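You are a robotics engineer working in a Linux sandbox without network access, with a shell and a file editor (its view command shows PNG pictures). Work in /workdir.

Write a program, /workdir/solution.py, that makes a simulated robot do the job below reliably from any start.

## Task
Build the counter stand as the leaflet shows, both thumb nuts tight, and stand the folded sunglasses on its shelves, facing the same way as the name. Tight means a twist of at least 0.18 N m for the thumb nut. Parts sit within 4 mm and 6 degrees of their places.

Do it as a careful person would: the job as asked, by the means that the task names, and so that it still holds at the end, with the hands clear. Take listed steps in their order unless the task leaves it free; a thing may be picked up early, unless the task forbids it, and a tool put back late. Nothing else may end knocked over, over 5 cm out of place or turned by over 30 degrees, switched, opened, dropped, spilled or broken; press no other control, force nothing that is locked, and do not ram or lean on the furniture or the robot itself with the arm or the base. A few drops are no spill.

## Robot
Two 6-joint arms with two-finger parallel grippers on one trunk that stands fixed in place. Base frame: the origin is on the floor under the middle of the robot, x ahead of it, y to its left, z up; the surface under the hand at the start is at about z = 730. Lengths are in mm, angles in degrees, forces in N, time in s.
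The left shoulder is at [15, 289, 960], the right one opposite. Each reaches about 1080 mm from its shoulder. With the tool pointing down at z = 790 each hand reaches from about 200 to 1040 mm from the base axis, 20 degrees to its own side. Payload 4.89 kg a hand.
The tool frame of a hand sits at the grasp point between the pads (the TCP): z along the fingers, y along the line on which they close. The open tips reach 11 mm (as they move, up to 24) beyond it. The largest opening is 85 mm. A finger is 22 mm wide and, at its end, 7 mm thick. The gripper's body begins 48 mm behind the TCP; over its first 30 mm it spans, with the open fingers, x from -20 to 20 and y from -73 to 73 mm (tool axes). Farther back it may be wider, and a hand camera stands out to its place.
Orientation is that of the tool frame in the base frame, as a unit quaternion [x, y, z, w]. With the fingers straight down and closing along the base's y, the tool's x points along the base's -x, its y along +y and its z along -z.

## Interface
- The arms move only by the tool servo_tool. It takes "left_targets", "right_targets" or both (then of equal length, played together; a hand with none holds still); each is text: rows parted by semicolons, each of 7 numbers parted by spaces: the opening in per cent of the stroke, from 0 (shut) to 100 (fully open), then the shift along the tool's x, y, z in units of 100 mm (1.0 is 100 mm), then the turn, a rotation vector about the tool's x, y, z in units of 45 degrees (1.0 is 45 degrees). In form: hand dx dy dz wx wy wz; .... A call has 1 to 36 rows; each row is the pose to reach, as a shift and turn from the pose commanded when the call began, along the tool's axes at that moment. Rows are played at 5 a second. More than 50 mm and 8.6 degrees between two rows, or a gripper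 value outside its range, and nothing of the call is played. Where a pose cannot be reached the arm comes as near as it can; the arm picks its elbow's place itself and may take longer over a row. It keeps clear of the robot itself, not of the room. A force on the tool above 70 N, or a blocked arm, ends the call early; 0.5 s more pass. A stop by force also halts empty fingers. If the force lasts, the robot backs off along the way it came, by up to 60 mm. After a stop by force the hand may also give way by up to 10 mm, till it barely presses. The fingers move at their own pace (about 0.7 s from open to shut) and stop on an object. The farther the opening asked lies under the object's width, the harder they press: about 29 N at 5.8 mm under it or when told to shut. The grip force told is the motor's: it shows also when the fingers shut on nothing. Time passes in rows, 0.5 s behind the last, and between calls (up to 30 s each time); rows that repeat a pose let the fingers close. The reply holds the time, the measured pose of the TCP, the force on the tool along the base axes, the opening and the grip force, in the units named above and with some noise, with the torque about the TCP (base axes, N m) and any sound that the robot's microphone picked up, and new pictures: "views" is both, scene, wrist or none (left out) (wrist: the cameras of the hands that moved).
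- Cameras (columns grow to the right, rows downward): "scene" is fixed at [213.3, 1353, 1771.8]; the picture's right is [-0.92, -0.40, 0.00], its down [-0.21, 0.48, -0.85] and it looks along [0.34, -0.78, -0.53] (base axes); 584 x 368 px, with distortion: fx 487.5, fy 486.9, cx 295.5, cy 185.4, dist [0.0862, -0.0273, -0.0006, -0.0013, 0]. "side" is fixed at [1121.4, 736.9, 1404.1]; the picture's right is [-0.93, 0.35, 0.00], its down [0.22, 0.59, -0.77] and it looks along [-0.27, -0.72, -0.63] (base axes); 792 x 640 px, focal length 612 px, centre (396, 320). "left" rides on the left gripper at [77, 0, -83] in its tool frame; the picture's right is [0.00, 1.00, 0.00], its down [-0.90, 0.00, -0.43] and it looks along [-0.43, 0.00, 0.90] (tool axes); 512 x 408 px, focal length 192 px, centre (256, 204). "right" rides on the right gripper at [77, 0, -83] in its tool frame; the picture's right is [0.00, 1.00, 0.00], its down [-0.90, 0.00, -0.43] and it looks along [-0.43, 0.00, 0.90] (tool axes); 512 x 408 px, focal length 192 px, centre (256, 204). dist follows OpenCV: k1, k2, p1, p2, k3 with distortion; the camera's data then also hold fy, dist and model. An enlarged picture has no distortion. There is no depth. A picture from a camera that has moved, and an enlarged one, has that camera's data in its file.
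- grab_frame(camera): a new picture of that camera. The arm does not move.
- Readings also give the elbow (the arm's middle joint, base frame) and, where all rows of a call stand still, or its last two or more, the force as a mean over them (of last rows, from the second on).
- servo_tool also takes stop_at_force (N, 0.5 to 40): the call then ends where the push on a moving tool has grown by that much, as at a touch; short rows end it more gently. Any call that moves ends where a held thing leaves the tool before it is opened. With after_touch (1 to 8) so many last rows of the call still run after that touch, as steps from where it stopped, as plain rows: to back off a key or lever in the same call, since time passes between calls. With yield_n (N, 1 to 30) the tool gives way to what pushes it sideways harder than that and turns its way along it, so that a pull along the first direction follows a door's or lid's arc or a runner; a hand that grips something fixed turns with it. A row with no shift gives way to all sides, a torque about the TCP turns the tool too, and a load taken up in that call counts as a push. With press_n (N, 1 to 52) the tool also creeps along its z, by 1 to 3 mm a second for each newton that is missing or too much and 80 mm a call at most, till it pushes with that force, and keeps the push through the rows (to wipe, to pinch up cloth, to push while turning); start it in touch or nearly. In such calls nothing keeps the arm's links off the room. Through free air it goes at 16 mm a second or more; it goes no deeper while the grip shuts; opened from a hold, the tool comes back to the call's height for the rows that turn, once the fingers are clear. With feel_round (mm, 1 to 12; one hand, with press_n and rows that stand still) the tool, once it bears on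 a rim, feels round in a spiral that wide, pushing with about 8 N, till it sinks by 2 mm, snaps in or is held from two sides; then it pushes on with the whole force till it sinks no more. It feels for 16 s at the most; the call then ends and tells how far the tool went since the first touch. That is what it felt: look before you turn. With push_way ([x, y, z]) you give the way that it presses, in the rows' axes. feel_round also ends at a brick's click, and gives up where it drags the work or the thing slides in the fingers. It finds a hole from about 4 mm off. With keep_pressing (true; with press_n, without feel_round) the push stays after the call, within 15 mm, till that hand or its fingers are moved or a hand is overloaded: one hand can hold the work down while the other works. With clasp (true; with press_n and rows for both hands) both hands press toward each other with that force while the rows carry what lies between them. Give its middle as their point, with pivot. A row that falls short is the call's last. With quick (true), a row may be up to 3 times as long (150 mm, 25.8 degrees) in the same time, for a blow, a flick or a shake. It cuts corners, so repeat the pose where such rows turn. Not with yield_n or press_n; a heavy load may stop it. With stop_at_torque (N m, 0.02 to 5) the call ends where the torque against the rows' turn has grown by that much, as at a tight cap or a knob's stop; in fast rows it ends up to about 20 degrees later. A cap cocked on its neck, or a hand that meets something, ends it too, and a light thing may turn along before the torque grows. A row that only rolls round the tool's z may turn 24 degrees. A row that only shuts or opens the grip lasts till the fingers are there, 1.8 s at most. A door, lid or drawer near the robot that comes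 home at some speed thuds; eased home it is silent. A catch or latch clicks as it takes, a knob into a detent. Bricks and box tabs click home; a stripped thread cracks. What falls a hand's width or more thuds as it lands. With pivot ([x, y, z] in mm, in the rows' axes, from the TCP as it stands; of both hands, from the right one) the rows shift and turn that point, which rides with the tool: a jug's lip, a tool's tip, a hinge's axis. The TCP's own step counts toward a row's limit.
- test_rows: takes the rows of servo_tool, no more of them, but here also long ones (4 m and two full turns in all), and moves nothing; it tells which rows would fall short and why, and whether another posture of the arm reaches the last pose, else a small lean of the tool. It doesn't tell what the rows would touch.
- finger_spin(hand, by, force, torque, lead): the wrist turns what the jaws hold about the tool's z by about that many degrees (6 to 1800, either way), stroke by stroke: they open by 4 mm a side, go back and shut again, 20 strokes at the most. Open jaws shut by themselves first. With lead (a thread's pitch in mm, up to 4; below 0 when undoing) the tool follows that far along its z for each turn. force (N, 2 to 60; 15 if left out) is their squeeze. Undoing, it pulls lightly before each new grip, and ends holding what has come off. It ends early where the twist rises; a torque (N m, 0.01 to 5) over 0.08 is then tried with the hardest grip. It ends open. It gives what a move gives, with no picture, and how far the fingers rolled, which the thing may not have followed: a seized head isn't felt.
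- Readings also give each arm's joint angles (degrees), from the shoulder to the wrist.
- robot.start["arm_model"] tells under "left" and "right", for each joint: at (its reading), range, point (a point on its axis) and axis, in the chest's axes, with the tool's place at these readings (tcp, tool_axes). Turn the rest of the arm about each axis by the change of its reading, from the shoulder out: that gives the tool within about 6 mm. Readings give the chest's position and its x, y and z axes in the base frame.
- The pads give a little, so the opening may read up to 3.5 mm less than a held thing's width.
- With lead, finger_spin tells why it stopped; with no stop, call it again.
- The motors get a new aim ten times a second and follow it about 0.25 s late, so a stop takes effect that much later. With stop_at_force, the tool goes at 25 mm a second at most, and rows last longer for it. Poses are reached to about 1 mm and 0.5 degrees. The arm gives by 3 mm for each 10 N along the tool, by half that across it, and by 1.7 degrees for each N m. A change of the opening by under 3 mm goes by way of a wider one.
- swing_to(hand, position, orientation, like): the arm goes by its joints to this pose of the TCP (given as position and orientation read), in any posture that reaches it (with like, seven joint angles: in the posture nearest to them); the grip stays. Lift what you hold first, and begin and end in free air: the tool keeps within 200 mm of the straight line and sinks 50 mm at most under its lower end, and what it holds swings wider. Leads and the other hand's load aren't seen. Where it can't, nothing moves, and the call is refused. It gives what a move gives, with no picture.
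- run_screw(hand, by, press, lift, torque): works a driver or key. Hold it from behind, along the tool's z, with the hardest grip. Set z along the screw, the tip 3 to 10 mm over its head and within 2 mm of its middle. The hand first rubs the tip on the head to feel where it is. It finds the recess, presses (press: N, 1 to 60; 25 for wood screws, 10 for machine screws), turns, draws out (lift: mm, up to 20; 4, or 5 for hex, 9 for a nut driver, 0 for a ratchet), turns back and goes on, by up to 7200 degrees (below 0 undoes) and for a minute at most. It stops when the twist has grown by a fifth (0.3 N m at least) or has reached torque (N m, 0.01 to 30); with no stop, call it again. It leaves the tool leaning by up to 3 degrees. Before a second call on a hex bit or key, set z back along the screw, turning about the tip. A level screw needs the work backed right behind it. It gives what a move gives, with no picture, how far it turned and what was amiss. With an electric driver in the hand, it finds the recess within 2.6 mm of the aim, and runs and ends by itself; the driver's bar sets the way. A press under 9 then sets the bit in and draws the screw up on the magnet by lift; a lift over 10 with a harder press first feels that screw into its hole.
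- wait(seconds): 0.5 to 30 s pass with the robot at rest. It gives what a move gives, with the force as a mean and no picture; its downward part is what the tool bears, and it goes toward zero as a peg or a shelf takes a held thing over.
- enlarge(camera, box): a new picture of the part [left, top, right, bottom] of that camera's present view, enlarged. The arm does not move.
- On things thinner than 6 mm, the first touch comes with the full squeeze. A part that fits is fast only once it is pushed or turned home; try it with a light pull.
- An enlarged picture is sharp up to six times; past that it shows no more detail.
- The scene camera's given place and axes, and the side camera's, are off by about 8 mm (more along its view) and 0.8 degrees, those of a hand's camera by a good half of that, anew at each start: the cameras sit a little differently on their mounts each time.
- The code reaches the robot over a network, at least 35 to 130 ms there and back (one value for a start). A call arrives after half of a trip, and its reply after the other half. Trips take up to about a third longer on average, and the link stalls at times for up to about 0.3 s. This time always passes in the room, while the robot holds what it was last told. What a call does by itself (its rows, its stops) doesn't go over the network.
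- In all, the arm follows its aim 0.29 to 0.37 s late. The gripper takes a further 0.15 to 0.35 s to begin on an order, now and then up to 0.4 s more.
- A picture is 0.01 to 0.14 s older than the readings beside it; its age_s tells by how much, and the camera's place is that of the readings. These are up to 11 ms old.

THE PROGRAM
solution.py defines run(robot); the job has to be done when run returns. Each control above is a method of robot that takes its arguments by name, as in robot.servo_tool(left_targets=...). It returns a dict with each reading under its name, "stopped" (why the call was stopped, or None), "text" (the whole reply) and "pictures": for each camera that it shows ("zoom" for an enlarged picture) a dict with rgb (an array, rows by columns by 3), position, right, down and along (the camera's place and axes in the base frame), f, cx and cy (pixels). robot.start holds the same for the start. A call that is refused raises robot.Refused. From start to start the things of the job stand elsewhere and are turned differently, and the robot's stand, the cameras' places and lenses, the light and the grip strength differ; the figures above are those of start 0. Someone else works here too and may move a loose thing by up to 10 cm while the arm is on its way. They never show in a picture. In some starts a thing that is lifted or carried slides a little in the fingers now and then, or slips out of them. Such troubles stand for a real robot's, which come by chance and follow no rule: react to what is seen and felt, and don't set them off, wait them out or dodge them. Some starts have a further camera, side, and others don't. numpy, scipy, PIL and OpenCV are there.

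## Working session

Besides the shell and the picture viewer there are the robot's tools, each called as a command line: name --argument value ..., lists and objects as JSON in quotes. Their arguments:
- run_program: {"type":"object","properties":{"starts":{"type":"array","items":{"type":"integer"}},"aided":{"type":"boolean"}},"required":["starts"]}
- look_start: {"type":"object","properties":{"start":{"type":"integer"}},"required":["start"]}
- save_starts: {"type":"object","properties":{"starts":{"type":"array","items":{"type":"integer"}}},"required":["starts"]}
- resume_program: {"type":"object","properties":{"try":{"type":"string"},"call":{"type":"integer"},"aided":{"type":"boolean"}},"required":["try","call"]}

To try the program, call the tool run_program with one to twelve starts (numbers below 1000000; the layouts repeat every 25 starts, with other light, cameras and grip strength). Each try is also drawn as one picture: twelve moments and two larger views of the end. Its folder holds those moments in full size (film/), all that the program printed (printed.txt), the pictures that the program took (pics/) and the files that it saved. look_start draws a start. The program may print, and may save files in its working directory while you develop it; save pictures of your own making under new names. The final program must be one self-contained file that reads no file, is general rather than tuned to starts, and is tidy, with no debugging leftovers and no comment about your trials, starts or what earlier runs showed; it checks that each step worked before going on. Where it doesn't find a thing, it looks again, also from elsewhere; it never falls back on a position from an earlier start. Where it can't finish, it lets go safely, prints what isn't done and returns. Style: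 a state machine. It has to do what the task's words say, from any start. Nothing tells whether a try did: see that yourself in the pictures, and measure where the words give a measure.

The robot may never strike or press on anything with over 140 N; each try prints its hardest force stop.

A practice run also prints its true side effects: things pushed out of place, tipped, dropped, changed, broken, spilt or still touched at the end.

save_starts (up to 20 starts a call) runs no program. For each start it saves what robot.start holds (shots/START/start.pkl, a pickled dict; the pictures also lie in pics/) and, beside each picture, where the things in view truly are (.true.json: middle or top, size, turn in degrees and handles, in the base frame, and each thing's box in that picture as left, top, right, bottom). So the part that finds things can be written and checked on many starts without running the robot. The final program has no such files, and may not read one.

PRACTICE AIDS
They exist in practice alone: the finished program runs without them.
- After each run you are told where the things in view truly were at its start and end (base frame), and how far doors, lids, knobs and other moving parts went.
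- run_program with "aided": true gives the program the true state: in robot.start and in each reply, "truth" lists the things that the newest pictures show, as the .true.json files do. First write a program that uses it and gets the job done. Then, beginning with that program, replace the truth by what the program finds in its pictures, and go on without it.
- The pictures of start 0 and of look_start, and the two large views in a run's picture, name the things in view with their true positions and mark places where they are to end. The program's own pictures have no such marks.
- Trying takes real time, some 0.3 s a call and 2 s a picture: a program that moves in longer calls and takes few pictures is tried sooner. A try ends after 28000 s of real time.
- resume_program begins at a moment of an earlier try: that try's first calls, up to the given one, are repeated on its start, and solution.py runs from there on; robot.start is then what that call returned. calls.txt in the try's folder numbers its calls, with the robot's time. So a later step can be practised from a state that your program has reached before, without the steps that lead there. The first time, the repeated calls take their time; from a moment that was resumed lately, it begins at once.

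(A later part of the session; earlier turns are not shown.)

View /tmp/m.png

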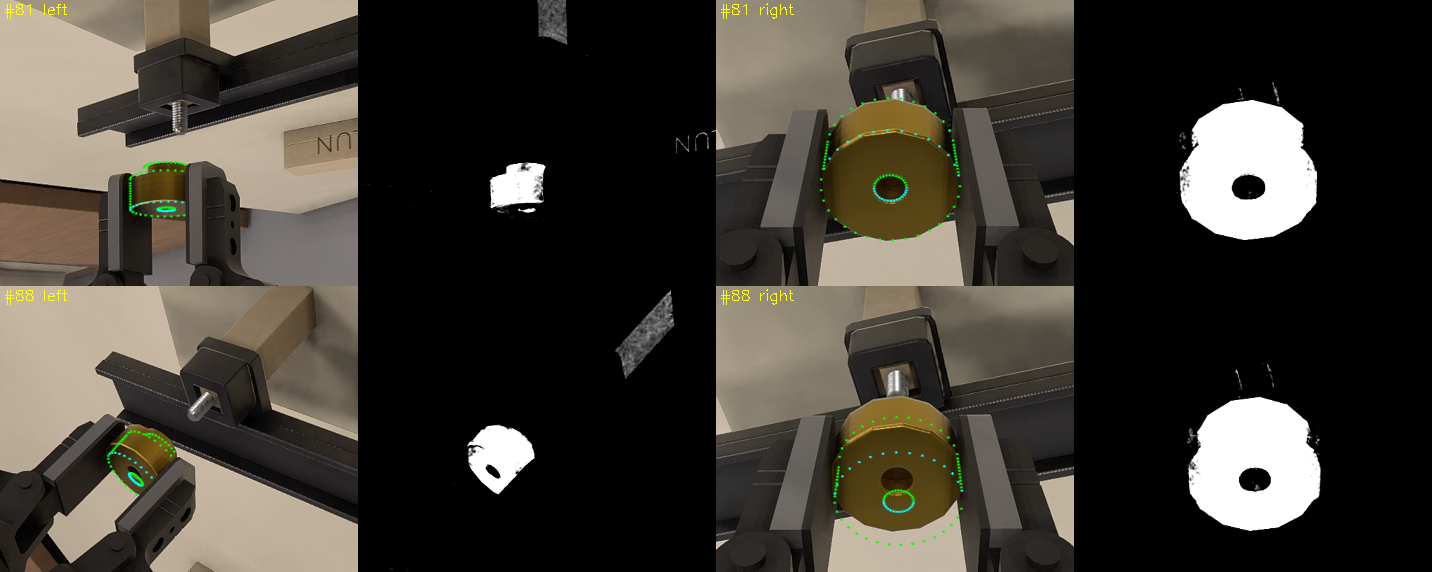

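```bash
cd /workdir; ls; wc -l src/*; cat src/a_geometry.py src/b_arm.py src/c_parts.py
```

```text
build.sh
dev
pics
runs
shots
solution.py
src
start0
summ.py
summ.txt
  152 src/a_geometry.py
  113 src/b_arm.py
  286 src/c_parts.py
  475 src/d_vision.py
  271 src/e_plan.py
  238 src/f_cell.py
  326 src/g_job.py
 1861 total
"""Builds the counter stand and stands the sunglasses on it.

Lengths are in mm, angles in degrees, forces in N. A frame is a 4 x 4 matrix; a box is the
matrix that maps the cube [-1, 1]^3 onto it. Leading array axes broadcast throughout.
"""
import functools
import itertools
from dataclasses import dataclass, field, replace

import cv2
import numpy as np
from scipy.spatial import ConvexHull
from scipy.spatial.transform import Rotation

# ---------------------------------------------------------------------------- geometry

X, Y, Z = np.eye(3)
CUBE = np.array(list(itertools.product((-1.0, 1.0), repeat=3)))
inv = np.linalg.inv


def frame(place=(0, 0, 0), turn=(0, 0, 0)):
    """Frames from places and rotation vectors."""
    place, turn = np.broadcast_arrays(np.asarray(place, float), np.asarray(turn, float))
    axes = Rotation.from_rotvec(np.radians(turn).reshape(-1, 3)).as_matrix()
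    out = np.zeros(place.shape[:-1] + (4, 4))
    out[..., :3, :3] = axes.reshape(place.shape[:-1] + (3, 3))
    out[..., :3, 3] = place
    out[..., 3, 3] = 1
    return out


def about(axis, angles):
    return frame(turn=np.multiply.outer(angles, axis))


def along(axis, lengths):
    return frame(np.multiply.outer(lengths, axis))


def frame_of_axes(place, x, y, z):
    out = frame(place)
    out[:3, :3] = Rotation.from_matrix(np.column_stack([x, y, z])).as_matrix()
    return out


def place_of(frames):
    return frames[..., :3, 3]


def turn_of(frames):
    vectors = Rotation.from_matrix(frames[..., :3, :3].reshape(-1, 3, 3)).as_rotvec()
    return np.degrees(vectors).reshape(frames.shape[:-2] + (3,))


def length(vectors):
    return np.linalg.norm(vectors, axis=-1)


def unit(vectors):
    return vectors / np.maximum(length(vectors), 1e-9)[..., None]


def apart(a, b):
    """Distance and angle between frames."""
    step = inv(a) @ b
    return length(place_of(step)), length(turn_of(step))


def close(a, b, distance, angle):
    return np.all(np.less(apart(a, b), (distance, angle)))


def blend(a, b, shares):
    """Frames on the straight way from a to b."""
    step = inv(a) @ b
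    return a @ frame(np.multiply.outer(shares, place_of(step)), np.multiply.outer(shares, turn_of(step)))


def carry(frames, points):
    """Points (n x 3) taken out of each of the frames."""
    return points @ np.swapaxes(frames[..., :3, :3], -1, -2) + frames[..., None, :3, 3]


def box(*spans):
    """A box from its span along each axis: (low, high), or half its size about zero."""
    low, high = np.array([s if np.ndim(s) else (-s, s) for s in spans], float).T
    out = np.diag([*(high - low) / 2, 1.0])
    out[:3, 3] = (low + high) / 2
    return out


def bar(start, end, half_width, half_thickness):
    """A box between two points (y, z), half_width wide along x."""
    dy, dz = np.subtract(end, start)
    lie = frame((0, *start), X * np.degrees(np.arctan2(dz, dy)))
    return lie @ box(half_width, (0, np.hypot(dy, dz)), half_thickness)


def clearance(groups, obstacles, enough=30.0):
    """The least gap between each group of boxes and the obstacles, at most `enough`."""
    shape, groups = groups.shape[:-3], groups.reshape((-1,) + groups.shape[-3:])
    least = np.full(len(groups), float(enough))
    if not len(groups) or not len(obstacles):
        return least.reshape(shape)
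    middle, extent = place_of(groups), np.abs(groups[..., :3, :3]).sum(-1) + enough
    for obstacle in obstacles:
        spread = np.abs(obstacle[:3, :3]).sum(-1)
        group, member = np.nonzero((np.abs(middle - obstacle[:3, 3]) < extent + spread).all(-1))
        if len(group):
            np.minimum.at(least, group, gap(groups[group, member], obstacle))
    return least.reshape(shape)


def gap(boxes, other):
    """The gaps between boxes and one other box, by separating axes (below zero: overlap)."""
    half = length(other[:3, :3].T)
    axes = other[:3, :3] / half
    offset = (place_of(boxes) - other[:3, 3]) @ axes
    edges = np.swapaxes(boxes[:, :3, :3], 1, 2) @ axes
    own = unit(edges)
    fixed = np.broadcast_to(np.eye(3), own.shape)
    normals = np.concatenate([own, fixed, unit(np.cross(own[:, :, None], fixed[:, None])).reshape(-1, 9, 3)], 1)
    gaps = (np.abs(normals @ offset[..., None])[..., 0] - np.abs(normals) @ half
            - np.abs(normals @ np.swapaxes(edges, 1, 2)).sum(-1))
    return np.where(length(normals) > 0.5, gaps, -np.inf).max(1)


def first_hit(starts, rays, boxes):
    """After how many of its own lengths each ray meets a box (inf: never)."""
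    nearest = np.full(np.broadcast_shapes(starts.shape, rays.shape)[:-1], np.inf)
    for inverse in inv(boxes):
        origin, way = carry(inverse, starts), rays @ inverse[:3, :3].T
        way = np.where(np.abs(way) < 1e-9, 1e-9, way)
        low, high = (-1 - origin) / way, (1 - origin) / way
        enter, leave = np.maximum(np.minimum(low, high).max(-1), 0), np.maximum(low, high).min(-1)
        nearest = np.where(enter < leave, np.minimum(nearest, enter), nearest)
    return nearest


def hidden(eyes, points, boxes, slack=0.8):
    """Whether boxes lie between each eye and the points, ending over `slack` short of them."""
    rays = eyes[..., None, :] - points
    return first_hit(points + slack * unit(rays), rays, boxes) < 1


def grown(boxes, margin):
    out = boxes.copy()
    out[..., :3, :3] *= 1 + margin / np.linalg.norm(boxes[..., :3, :3], axis=-2, keepdims=True)
    return out


# ---------------------------------------------------------------------------- the arms

UPPER_ARM, FOREARM, WRIST_OFFSET, WRIST_LINK, HAND_LENGTH = 425.0, 392.0, 134.0, 100.0, 242.0
JOINT_LOW = np.array([-120, -70, 12, -55, 18, -170])
JOINT_HIGH = np.array([120, 105, 155, 262, 162, 170])
STROKE = 85.0
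TABLE_HEIGHT = 730.0
CAMERA_MOUNT = frame_of_axes((77, 0, -83), Y, (-0.9027, 0, -0.4303), (-0.4303, 0, 0.9027))
TRUNK = box((-150, 150), 520, (0, 820))


def finger_reach(opening):
    """How far the finger tips stand beyond the TCP."""
    return np.sqrt(57.15 ** 2 - (opening / 2 - 5.5) ** 2) - 32.85


@functools.cache
def gripper_boxes(opening):
    """The gripper in the tool frame; the two pads come first."""
    y, tip = opening / 2, finger_reach(opening)
    knuckle = (57 + 0.07 * opening, -63 - 0.28 * opening)
    finger = np.array([box(11, (y, y + 7), (tip - 38, tip)),
                       bar((y + 7, tip - 24), (y + 24, tip - 51), 13, 5),
                       box(14, (y + 1, y + 30), (tip - 57, tip - 40)),
                       bar((y + 25, tip - 51), knuckle, 14, 7),
                       bar((13, -77), (y + 7, tip - 46), 20, 6)])
    fingers = np.stack([finger, about(Z, 180) @ finger], 1).reshape(-1, 4, 4)
    body = [box(20, 63, (-92, -62)), box(31, 36, (-80, -60)), box(38, 42, (-150, -78)),
            box((-56, -30), 18, (-124, -84)), box((37, 75), 8, (-130, -102)), CAMERA_MOUNT @ box(15, 15, (-30, -3))]
    return np.concatenate([fingers, body])


class Arm:
    """One arm: its kinematics, its readings and the pose that it was last told.

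    `load` is the thing in its hand, `grip` the grip meant for it and `hold` the tool's frame as seen in the thing's.
    """

    def __init__(self, name, start):
        self.name = name
        self.side = 1 if name == "left" else -1
        chest = np.round(start["chest position"])
        self.base = chest + start["arm_model"][name]["point"][0]
        self.camera_error = np.zeros(6)
        self.table_tone = np.zeros(3, np.float32)
        self.offsets = []
        self.load = self.grip = self.hold = None
        self.read(start)
        self.command = self.tool
        self.opening = STROKE

    def read(self, reply):
        def value(key):
            return np.array(reply[f"{self.name}_{key}"], float)

        self.reading = frame(value("position"), np.degrees(Rotation.from_quat(value("orientation")).as_rotvec()))
        self.joints = np.delete(value("joint angles"), 2)
        self.width, self.squeeze = float(value("gripper_width")), float(value("finger_force"))
        self.force, self.torque = value("force"), value("torque")

    @property
    def holding(self):
        return self.width > 1.5 and self.squeeze > 2.5

    @property
    def tool(self):
        """The measured tool frame, made to agree with the places that the hand camera reports."""
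        return frame(np.mean(self.offsets[-12:], 0) if self.offsets else (0, 0, 0)) @ self.reading

    def solve(self, tools):
        """Joint angles for tool frames, and their distance from the limits (below zero: out of reach)."""
        x, z = tools[..., :3, 0], tools[..., :3, 2]
        wrist = place_of(tools) - HAND_LENGTH * z - self.base
        radius = np.maximum(length(wrist[..., :2]), WRIST_OFFSET + 1)
        heading = np.arctan2(wrist[..., 1], wrist[..., 0]) + self.side * np.arcsin(WRIST_OFFSET / radius)
        ahead = np.stack([np.cos(heading), np.sin(heading), 0 * heading], -1)
        bend = np.arccos(np.clip(-self.side * (z * np.cross(Z, ahead)).sum(-1), -1, 1))
        pitch = np.arctan2(-z[..., 2], (z * ahead).sum(-1))
        link = np.sin(pitch)[..., None] * ahead + np.cos(pitch)[..., None] * Z
        rest = wrist - WRIST_LINK * link
        out, up = (rest * ahead).sum(-1), rest[..., 2]
        cosine = (out ** 2 + up ** 2 - UPPER_ARM ** 2 - FOREARM ** 2) / (2 * UPPER_ARM * FOREARM)
        elbow = np.arccos(np.clip(cosine, -1, 1))
        shoulder = np.arctan2(out, up) - np.arctan2(FOREARM * np.sin(elbow), UPPER_ARM + FOREARM * np.cos(elbow))
        roll = np.arctan2(self.side * (np.cross(link, x) * z).sum(-1), -(link * x).sum(-1))
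        joints = np.degrees(np.stack([-self.side * heading, shoulder, elbow,
                                      shoulder + elbow + np.pi / 2 - pitch, bend, roll], -1))
        return joints, np.minimum(joints - JOINT_LOW, JOINT_HIGH - joints).min(-1)

    def links(self, joints):
        """The tool frames for joint angles, and the boxes of the arm's links."""
        q, s = np.moveaxis(joints, -1, 0), self.side
        upper = frame(self.base) @ about(Z, -s * q[0]) @ about(Y, q[1])
        fore = upper @ along(Z, UPPER_ARM) @ about(Y, q[2])
        wrist = fore @ along(Z, FOREARM) @ about(Y, 90 - q[3])
        hand = wrist @ frame((0, -s * WRIST_OFFSET, WRIST_LINK)) @ about(Z, s * (q[4] - 90)) @ about(Y, 90)
        tools = hand @ about(Z, -s * q[5]) @ along(Z, HAND_LENGTH)
        inward = along(Y, -s * WRIST_OFFSET)
        boxes = [upper @ inward @ box(62, 68, (-60, UPPER_ARM + 60)), fore @ box(62, 68, 62),
                 fore @ box(46, 52, (0, FOREARM + 46)), wrist @ box(46, 75, 46),
                 wrist @ inward @ box(44, 52, (-62, 60)), hand @ box(44, 44, (-62, 95))]
        return tools, np.stack(boxes, -3)

    def boxes(self, joints, hand_boxes):
        """The boxes of the arm's links and of what rides on its tool frame."""
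        tools, links = self.links(joints)
        return np.concatenate([links, tools[..., None, :, :] @ hand_boxes], -3)

    def body(self):
        """The boxes of the arm and its gripper as they stand."""
        return self.boxes(self.solve(self.tool)[0], gripper_boxes(min(round(self.width), STROKE)))


# ---------------------------------------------------------------------------- the parts
# Each part's frame has its origin at the bottom, z up and the front towards -y.

PICK_SLACK, RELEASE_SLACK = 18.0, 10.0


@dataclass(eq=False)
class Grip:
    """A way to hold a part: the tool frame in the part's frame."""
    tool: np.ndarray
    width: float
    cost: float = 0.0
    spot: tuple = (0, 0, 0)
    slack: float = PICK_SLACK
    skew: np.ndarray = field(default_factory=frame)

    def opening(self, releasing=False):
        return min(self.width + (min(self.slack, RELEASE_SLACK) if releasing else self.slack), STROKE)

    def taken(self):
        """The grip as the hand comes to it, before the closing fingers turn the part square."""
        return replace(self, tool=self.skew @ self.tool)


def grips_across(axis, width, spots, bites, cost=0.0, leans=range(-180, 180, 15)):
    """Grips that close along `axis` on the spots (place, cost), with the tips `bites` past them."""
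    start = frame_of_axes((0, 0, 0), np.cross(axis, -Z), axis, -Z)
    turns = (start @ about(Y, list(leans))[:, None] @ about(Z, [0, 180])).reshape(-1, 4, 4)
    return [Grip(tool, width, cost + extra + 0.04 * (max(bites) - bite), spot)
            for spot, extra in spots for bite in bites
            for tool in frame(spot) @ turns @ along(Z, bite - finger_reach(width))]


def tools_of(grips):
    return np.array([grip.tool for grip in grips]).reshape(-1, 4, 4)


def prism(radius, span, sides=12):
    """Boxes whose union is a regular prism about z, with its corners at the radius."""
    slab = box(radius * np.cos(np.pi / sides), radius * np.sin(np.pi / sides), span)
    return list(about(Z, np.arange(sides // 2) * 360 / sides) @ slab)


def inside(points, boxes):
    if not len(boxes):
        return np.zeros(len(points), bool)
    return (np.abs(carry(inv(boxes), points)) < 1).all(-1).any(0)


def steps_along(half, spacing):
    """Evenly spread points on the line from -half to half."""
    count = int(np.ceil(2 * length(half) / spacing))
    return np.outer((np.arange(count) + 0.5) / count * 2 - 1, half)


def box_edges(solids, hollows=(), spacing=3.0):
    """The outer edges of the solids less the hollows: rows of a point and the normals on its two sides."""
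    rows = []
    for shape, axis in itertools.product([*solids, *hollows], range(3)):
        way, first, second = np.roll(shape[:3, :3].T, -axis, 0)
        signs = np.array(list(itertools.product((-1, 1), repeat=2)))
        for corner in signs @ [first, second]:
            points = shape[:3, 3] + corner + steps_along(way, spacing)
            probes = [points + 0.2 * side for side in signs @ unit(np.array([first, second]))]
            filled = np.array([inside(probe, solids) & ~inside(probe, hollows) for probe in probes])
            normals = -signs[filled.argmax(0), :, None] * unit(np.array([first, second]))
            rows.append(np.concatenate([points[:, None], normals], 1)[filled.sum(0) == 1])
    return np.concatenate(rows)


def rim_edges(middle, first, second, facing, outer=1, count=32):
    """The edge of an ellipse with the given half axes, on a face with the normal `facing`."""
    angles = np.linspace(0, 2 * np.pi, count, endpoint=False)[:, None]
    points = middle + np.cos(angles) * first + np.sin(angles) * second
    normals = unit(np.cos(angles) * first / (first @ first) + np.sin(angles) * second / (second @ second))
    return np.stack([points, outer * normals, np.tile(facing, (count, 1))], 1)


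def limb_edges(radius, heights):
    """The lines on a cylinder about z that can form its outline."""
    turns = about(Z, np.arange(0, 360, 15))[:, :3, :3]
    normals = about(Z, [-7.5, 7.5])[:, :3, 0]
    return np.concatenate([np.array([(radius, 0, z), *normals]) @ np.swapaxes(turns, 1, 2) for z in heights])


def box_faces(solids, spacing):
    """The surface of the solids: rows of a point and its normal, as long as the area that it stands for."""
    rows = []
    for shape, axis, sign in itertools.product(solids, range(3), (-1, 1)):
        out, first, second = np.roll(shape[:3, :3].T, -axis, 0)
        grid = (steps_along(first, spacing)[:, None] + steps_along(second, spacing)).reshape(-1, 3)
        points = shape[:3, 3] + sign * out + grid
        normal = sign * unit(out) * length(first) * length(second) / len(grid)
        rows += [(point, normal) for point in points[~inside(points + 0.2 * unit(normal), solids)]]
    return np.array(rows)


class Shape:
    """What is known of one kind of thing: its solids, its looks and the ways to hold it."""

    def __init__(self, solids, colour, edges=None, faces=None, hull=None, grips=(), symmetry=1):
        self.solids = np.array(solids)
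        self.colour = colour
        self.hull = self.solids if hull is None else np.array(hull)
        self.corners = carry(self.hull, CUBE).reshape(-1, 3)
        self.middle = (self.corners.min(0) + self.corners.max(0)) / 2
        self.radius = length(self.corners - self.middle).max()
        self.edges = box_edges(solids) if edges is None else edges
        self.faces = box_faces(solids, self.radius / 10) if faces is None else faces
        self.tall = np.ptp(self.corners[:, 2]) > 60
        self.turns = about(Z, np.arange(symmetry) * 360 / symmetry)
        self.grips = self.admitted(grips)

    def admitted(self, grips):
        """The grips at which nothing but the pads meets the part."""
        if not grips:
            return []
        opened = np.array([gripper_boxes(grip.opening()) for grip in grips])
        shut = np.array([gripper_boxes(grip.width)[2:] for grip in grips])
        boxes = np.concatenate([opened, along(Z, -20) @ opened, shut], 1)
        tools = tools_of([grip.taken() for grip in grips])
        return list(itertools.compress(grips, clearance(tools[:, None] @ boxes, self.hull, 2) > 0.5))

    def rests(self):
        """The ways in which the part may come to lie on a level surface, upright first."""
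        volumes = np.abs(np.linalg.det(self.solids))
        centre = volumes @ place_of(self.solids) / volumes.sum()
        planes = ConvexHull(carry(self.solids, CUBE).reshape(-1, 3)).equations
        heights = -planes @ (*centre, 1)
        rests = [frame()]
        for height, (*down, offset) in sorted(zip(heights, planes.tolist())):
            stable = height < 40 and (planes @ (*(centre + height * np.array(down)), 1)).max() < 1e-3
            if stable and all(((rest @ self.turns)[:, 2, :3] @ down).min() > -0.85 for rest in rests):
                turn = Rotation.align_vectors([-Z], [down])[0].as_rotvec(degrees=True)
                rests.append(frame(-offset * Z, turn))
        return rests


def post(height):
    spots = [((0, 0, height - 14), 0), ((0, 0, height - 30), 0.15)] + [((0, 0, 60), 0.5)] * (height > 100)
    tenon = [((0, 0, height + 10), 0)]
    grips = [grip for axis in (X, Y) for grip in
             grips_across(axis, 18, spots, [10]) + grips_across(axis, 10.6, tenon, [6], 1.0)]
    body = [box(7, 7, (0, 3)), box(9, 9, (3, height)), box(5.5, 5.5, (height, height + 16.3)),
            box(3.8, 3.8, (height + 16.3, height + 19))]
    edges = np.concatenate([box_edges(body, spacing=2.5), limb_edges(2.85, height + np.arange(21, 30, 1.5))])
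    hull = [box(9, 9, (0, height)), box(5.3, 5.3, (height, height + 18)), box(2.8, 2.8, (height + 17, height + 31))]
    return Shape(body, "maple", edges, hull=hull, grips=grips, symmetry=4)


def stud():
    """The end of a post, in the frame of the nut that is tight on it."""
    edges = np.concatenate([limb_edges(2.85, np.arange(1, 9.5, 0.4)), rim_edges(11 * Z, 2.1 * X, 2.1 * Y, Z, count=16)])
    return Shape(prism(2.6, (0, 9)) + prism(1.9, (9, 11)), None, edges)


def upright():
    spots = [((0, 0, 162), 0), ((0, 0, 140), 0.2), ((0, 0, 105), 0.6)]
    body = [box(7, 7, (0, 3)), box(9, 9, (3, 175)), box(7, 7, (175, 178))]
    return Shape(body, "black", box_edges(body, [box((2.5, 9), 2.6, (28, 175))]), hull=[box(9, 9, (0, 178))],
                 grips=grips_across(Y, 18, spots, [10]) + grips_across(X, 18, spots, [10], 0.1))


def shelf():
    lips = [box(79, span, (6, 12)) for span in ((-54, -50.5), (-21.5, -18))]
    solids = [box(12, 12, (0, 20)), box(13.3, (-18, 12), (0, 6)), box(79, (-54, -18), (0, 6)), *lips]
    grips = (grips_across(X, 24, [((0, 0, 14), 0)], [2, 6])
             + grips_across(Y, 66, [((0, -21, 8), 0)], [-1, 2, 5], 0.3)
             + grips_across(Y, 36, [((x, -36, 8), 0) for x in (-60, -36, 36, 60)], [-1, 2, 5], 3.0))
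    return Shape(solids, "black", box_edges(solids, [box(6.2, 6.2, (0, 20))], 2.5), grips=grips)


def nut():
    grips = grips_across(Y, 27.3, [((0, 0, 10), 0)], [5], 3.0, range(90, 271, 15))
    for lean in range(-60, 61, 10):
        bite = (11 - 11 * np.sin(np.radians(abs(lean)))) / np.cos(np.radians(lean))
        grips += grips_across(Y, 27.3, [((0, 0, 15), 0)], [bite], abs(lean) / 40, [lean])
    rims = [(16, 13.7, Z, 1), (4.5, 13.7, -Z, 1), (0, 8.3, -Z, 1), (16, 3.2, Z, -1), (0, 3.2, -Z, -1)]
    edges = [rim_edges(z * Z, radius * X, radius * Y, facing, outer) for z, radius, facing, outer in rims]
    return Shape(prism(13.5, (4.5, 16)) + prism(8, (0, 4.5)), "brass", np.concatenate(edges + [limb_edges(13.7, range(6, 16))]),
                 hull=[box(13.6, 13.6, (5, 16)), box(9, 9, (0, 5))], grips=grips, symmetry=14)


def mirror():
    spots = [((0, 0, 116), 0)] + [((x, 0, 116), 0.3) for x in (-22, 22)] + [
        ((x, 0, z), 0.8) for x in (-44, 44) for z in (116, 70)]
    rim = [((x, 0, 124), 0.6) for x in (-32, 32)]
    grips = grips_across(Y, 4, spots, [10]) + grips_across(Y, 4, rim, [7], leans=range(-70, 71, 5))
    return Shape([box(58.5, 2, (0, 130))], None, grips=grips, symmetry=2)


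def board():
    spots = [((x, 0, 19), abs(x) / 50) for x in (-62, -30, 0, 30, 62)]
    return Shape([box(80, 14, (0, 32))], "maple", grips=grips_across(Y, 28, spots, [2, 10]))


def sunglasses(colour):
    temple = np.array([bar((0, 32.5), (92, 32), 1.5, 3.5), bar((92, 32), (125, 3), 1.5, 3)])
    frame_parts = np.array([*frame((70, 11, 0), 87.7 * Z) @ temple, *frame((-70, 6, 0), -87.5 * Z) @ temple, box(9, 3, (27, 34)),
                            box((65, 71.5), 3, (27, 37)), box((-71.5, -65), 3, (27, 37)), box((67, 70), (3, 9.5), (29, 36))])
    rims = [rim_edges((x, y, 21.5), wide * X, high * Z, np.sign(y) * Y, outer)
            for x in (-36, 36) for y in (-2.5, 2.5) for wide, high, outer in ((30, 21.5, 1), (26, 17.5, -1))]
    edges = np.concatenate(rims + [box_edges(frame_parts, spacing=5)])
    faces = np.concatenate([np.stack([edges[:, 0] - 1.5 * edges[:, 3 - side], edges[:, side]], 1) for side in (1, 2)])
    lenses = [frame((x, 0, 21.5)) @ box(wide, 1, high) for x in (-36, 36) for wide, high in ((24, 7), (15, 14))]
    spots = [((x, 6.5, 32), abs(x) / 100) for x in (-54, -36, 0, 36, 54)]
    grips = grips_across(Y, 19, spots, [10])
    grips += [replace(grip, slack=8, cost=grip.cost + 0.8) for grip in grips]
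    return Shape([*frame_parts, *lenses], colour, edges, faces, grips=grips,
                 hull=[box(71.5, (-3, 16), (27, 43)), box(66, (-3, 16), (0, 27))])


def socket_block(size, places, colour):
    """A slab with square holes; the colour "pit" is that of the holes."""
    slab = [box(size[0] / 2, size[1] / 2, (0, size[2]))]
    holes = [frame((x, y, size[2])) @ box(9.2, 9.2, (-1, 0)) for x, y in places]
    edges = np.concatenate([box_edges(slab, spacing=6), box_edges(slab, holes, 1.6)[len(box_edges(slab, spacing=1.6)):]])
    return Shape(slab, colour, edges, box_faces(holes, 5) if colour == "pit" else None)


def easel():
    sheet = [about(X, -30) @ box(210, (0, 3), (0, 308))]
    stand = [bar((156, 262), (280, 0), 210, 2), box(209, (64, 230), (0, 100))]
    return Shape(sheet + stand, "paper", box_edges(sheet, spacing=12), box_faces(sheet, 22))


FOOT_HOLES = np.array([(-88, -6), (88, -6), (-62, 48), (62, 48)], float)
FOOT_HEIGHT = 36.0
FOOT = socket_block((340, 140, FOOT_HEIGHT), FOOT_HOLES, "pit")
BLOCK = socket_block((160, 204, 26), [(-45, -71.5), (45, -71.5), (-45, 3.5), (45, 3.5)], "slate")
BLOCK_PLACES = [("short post", frame((-45, -71.5, 6))), ("long post", frame((45, -71.5, 6))), ("mirror", frame((0, 81, 6))),
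                ("upright", frame((-45, 3.5, 6))), ("upright", frame((45, 3.5, 6), 180 * Z))]
NAME_FIELD = np.array([[(x, -14, z) for x in range(-52, 53)] for z in range(10, 23)], float)
SHORT_POST, LONG_POST, STUD, UPRIGHT, SHELF, NUT = post(70), post(125), stud(), upright(), shelf(), nut()
MIRROR, BOARD, EASEL = mirror(), board(), easel()
SHAPES = {"easel": EASEL, "foot": FOOT, "block": BLOCK, "short post": SHORT_POST, "long post": LONG_POST,
          "upright": UPRIGHT, "mirror": MIRROR, "orange glasses": sunglasses("orange"), "nut": NUT, "board": BOARD,
          "shelf": SHELF, "white glasses": sunglasses("white")}


@dataclass(eq=False)
class Thing:
    """A thing on the table, or on its `carrier`, from which it comes free when lifted by `rise`."""
    name: str
    pose: np.ndarray
    carrier: "Thing" = None
    rise: float = 15.0

    @property
    def shape(self):
        return SHAPES[self.name]

    @property
    def corners(self):
        return carry(self.pose, self.shape.corners)

    @property
    def hull(self):
        return self.pose @ self.shape.hull

    def move_to(self, place):
        self.pose, self.carrier, self.rise = place.pose, place.carrier, place.rise


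@dataclass(eq=False)
class Step:
    """One part going to its seat (in the foot's frame), which it enters `entry` higher up.

    `supports` are the numbers of the steps whose parts it goes on, if not on the foot.
    """
    name: str
    seat: np.ndarray
    entry: float
    supports: tuple = ()


STEPS = [Step("short post", frame((-88, -6, 8)), 28), Step("long post", frame((88, -6, 8)), 28),
         Step("shelf", frame((-88, -6, 78)), 31, (0,)), Step("shelf", frame((88, -6, 133)), 31, (1,)),
         Step("nut", frame((-88, -6, 98)), 11, (2,)), Step("nut", frame((88, -6, 153)), 11, (3,)),
         Step("upright", frame((-62, 48, 8)), 28), Step("upright", frame((62, 48, 8), 180 * Z), 28),
         Step("mirror", frame((0, 48, 36)), 150, (6, 7)), Step("board", frame((0, 48, 174)), 12, (6, 7)),
         Step("orange glasses", frame((-88, -48.5, 84)), 6, (2,)),
         Step("white glasses", frame((88, -48.5, 139)), 6, (3,))]
```

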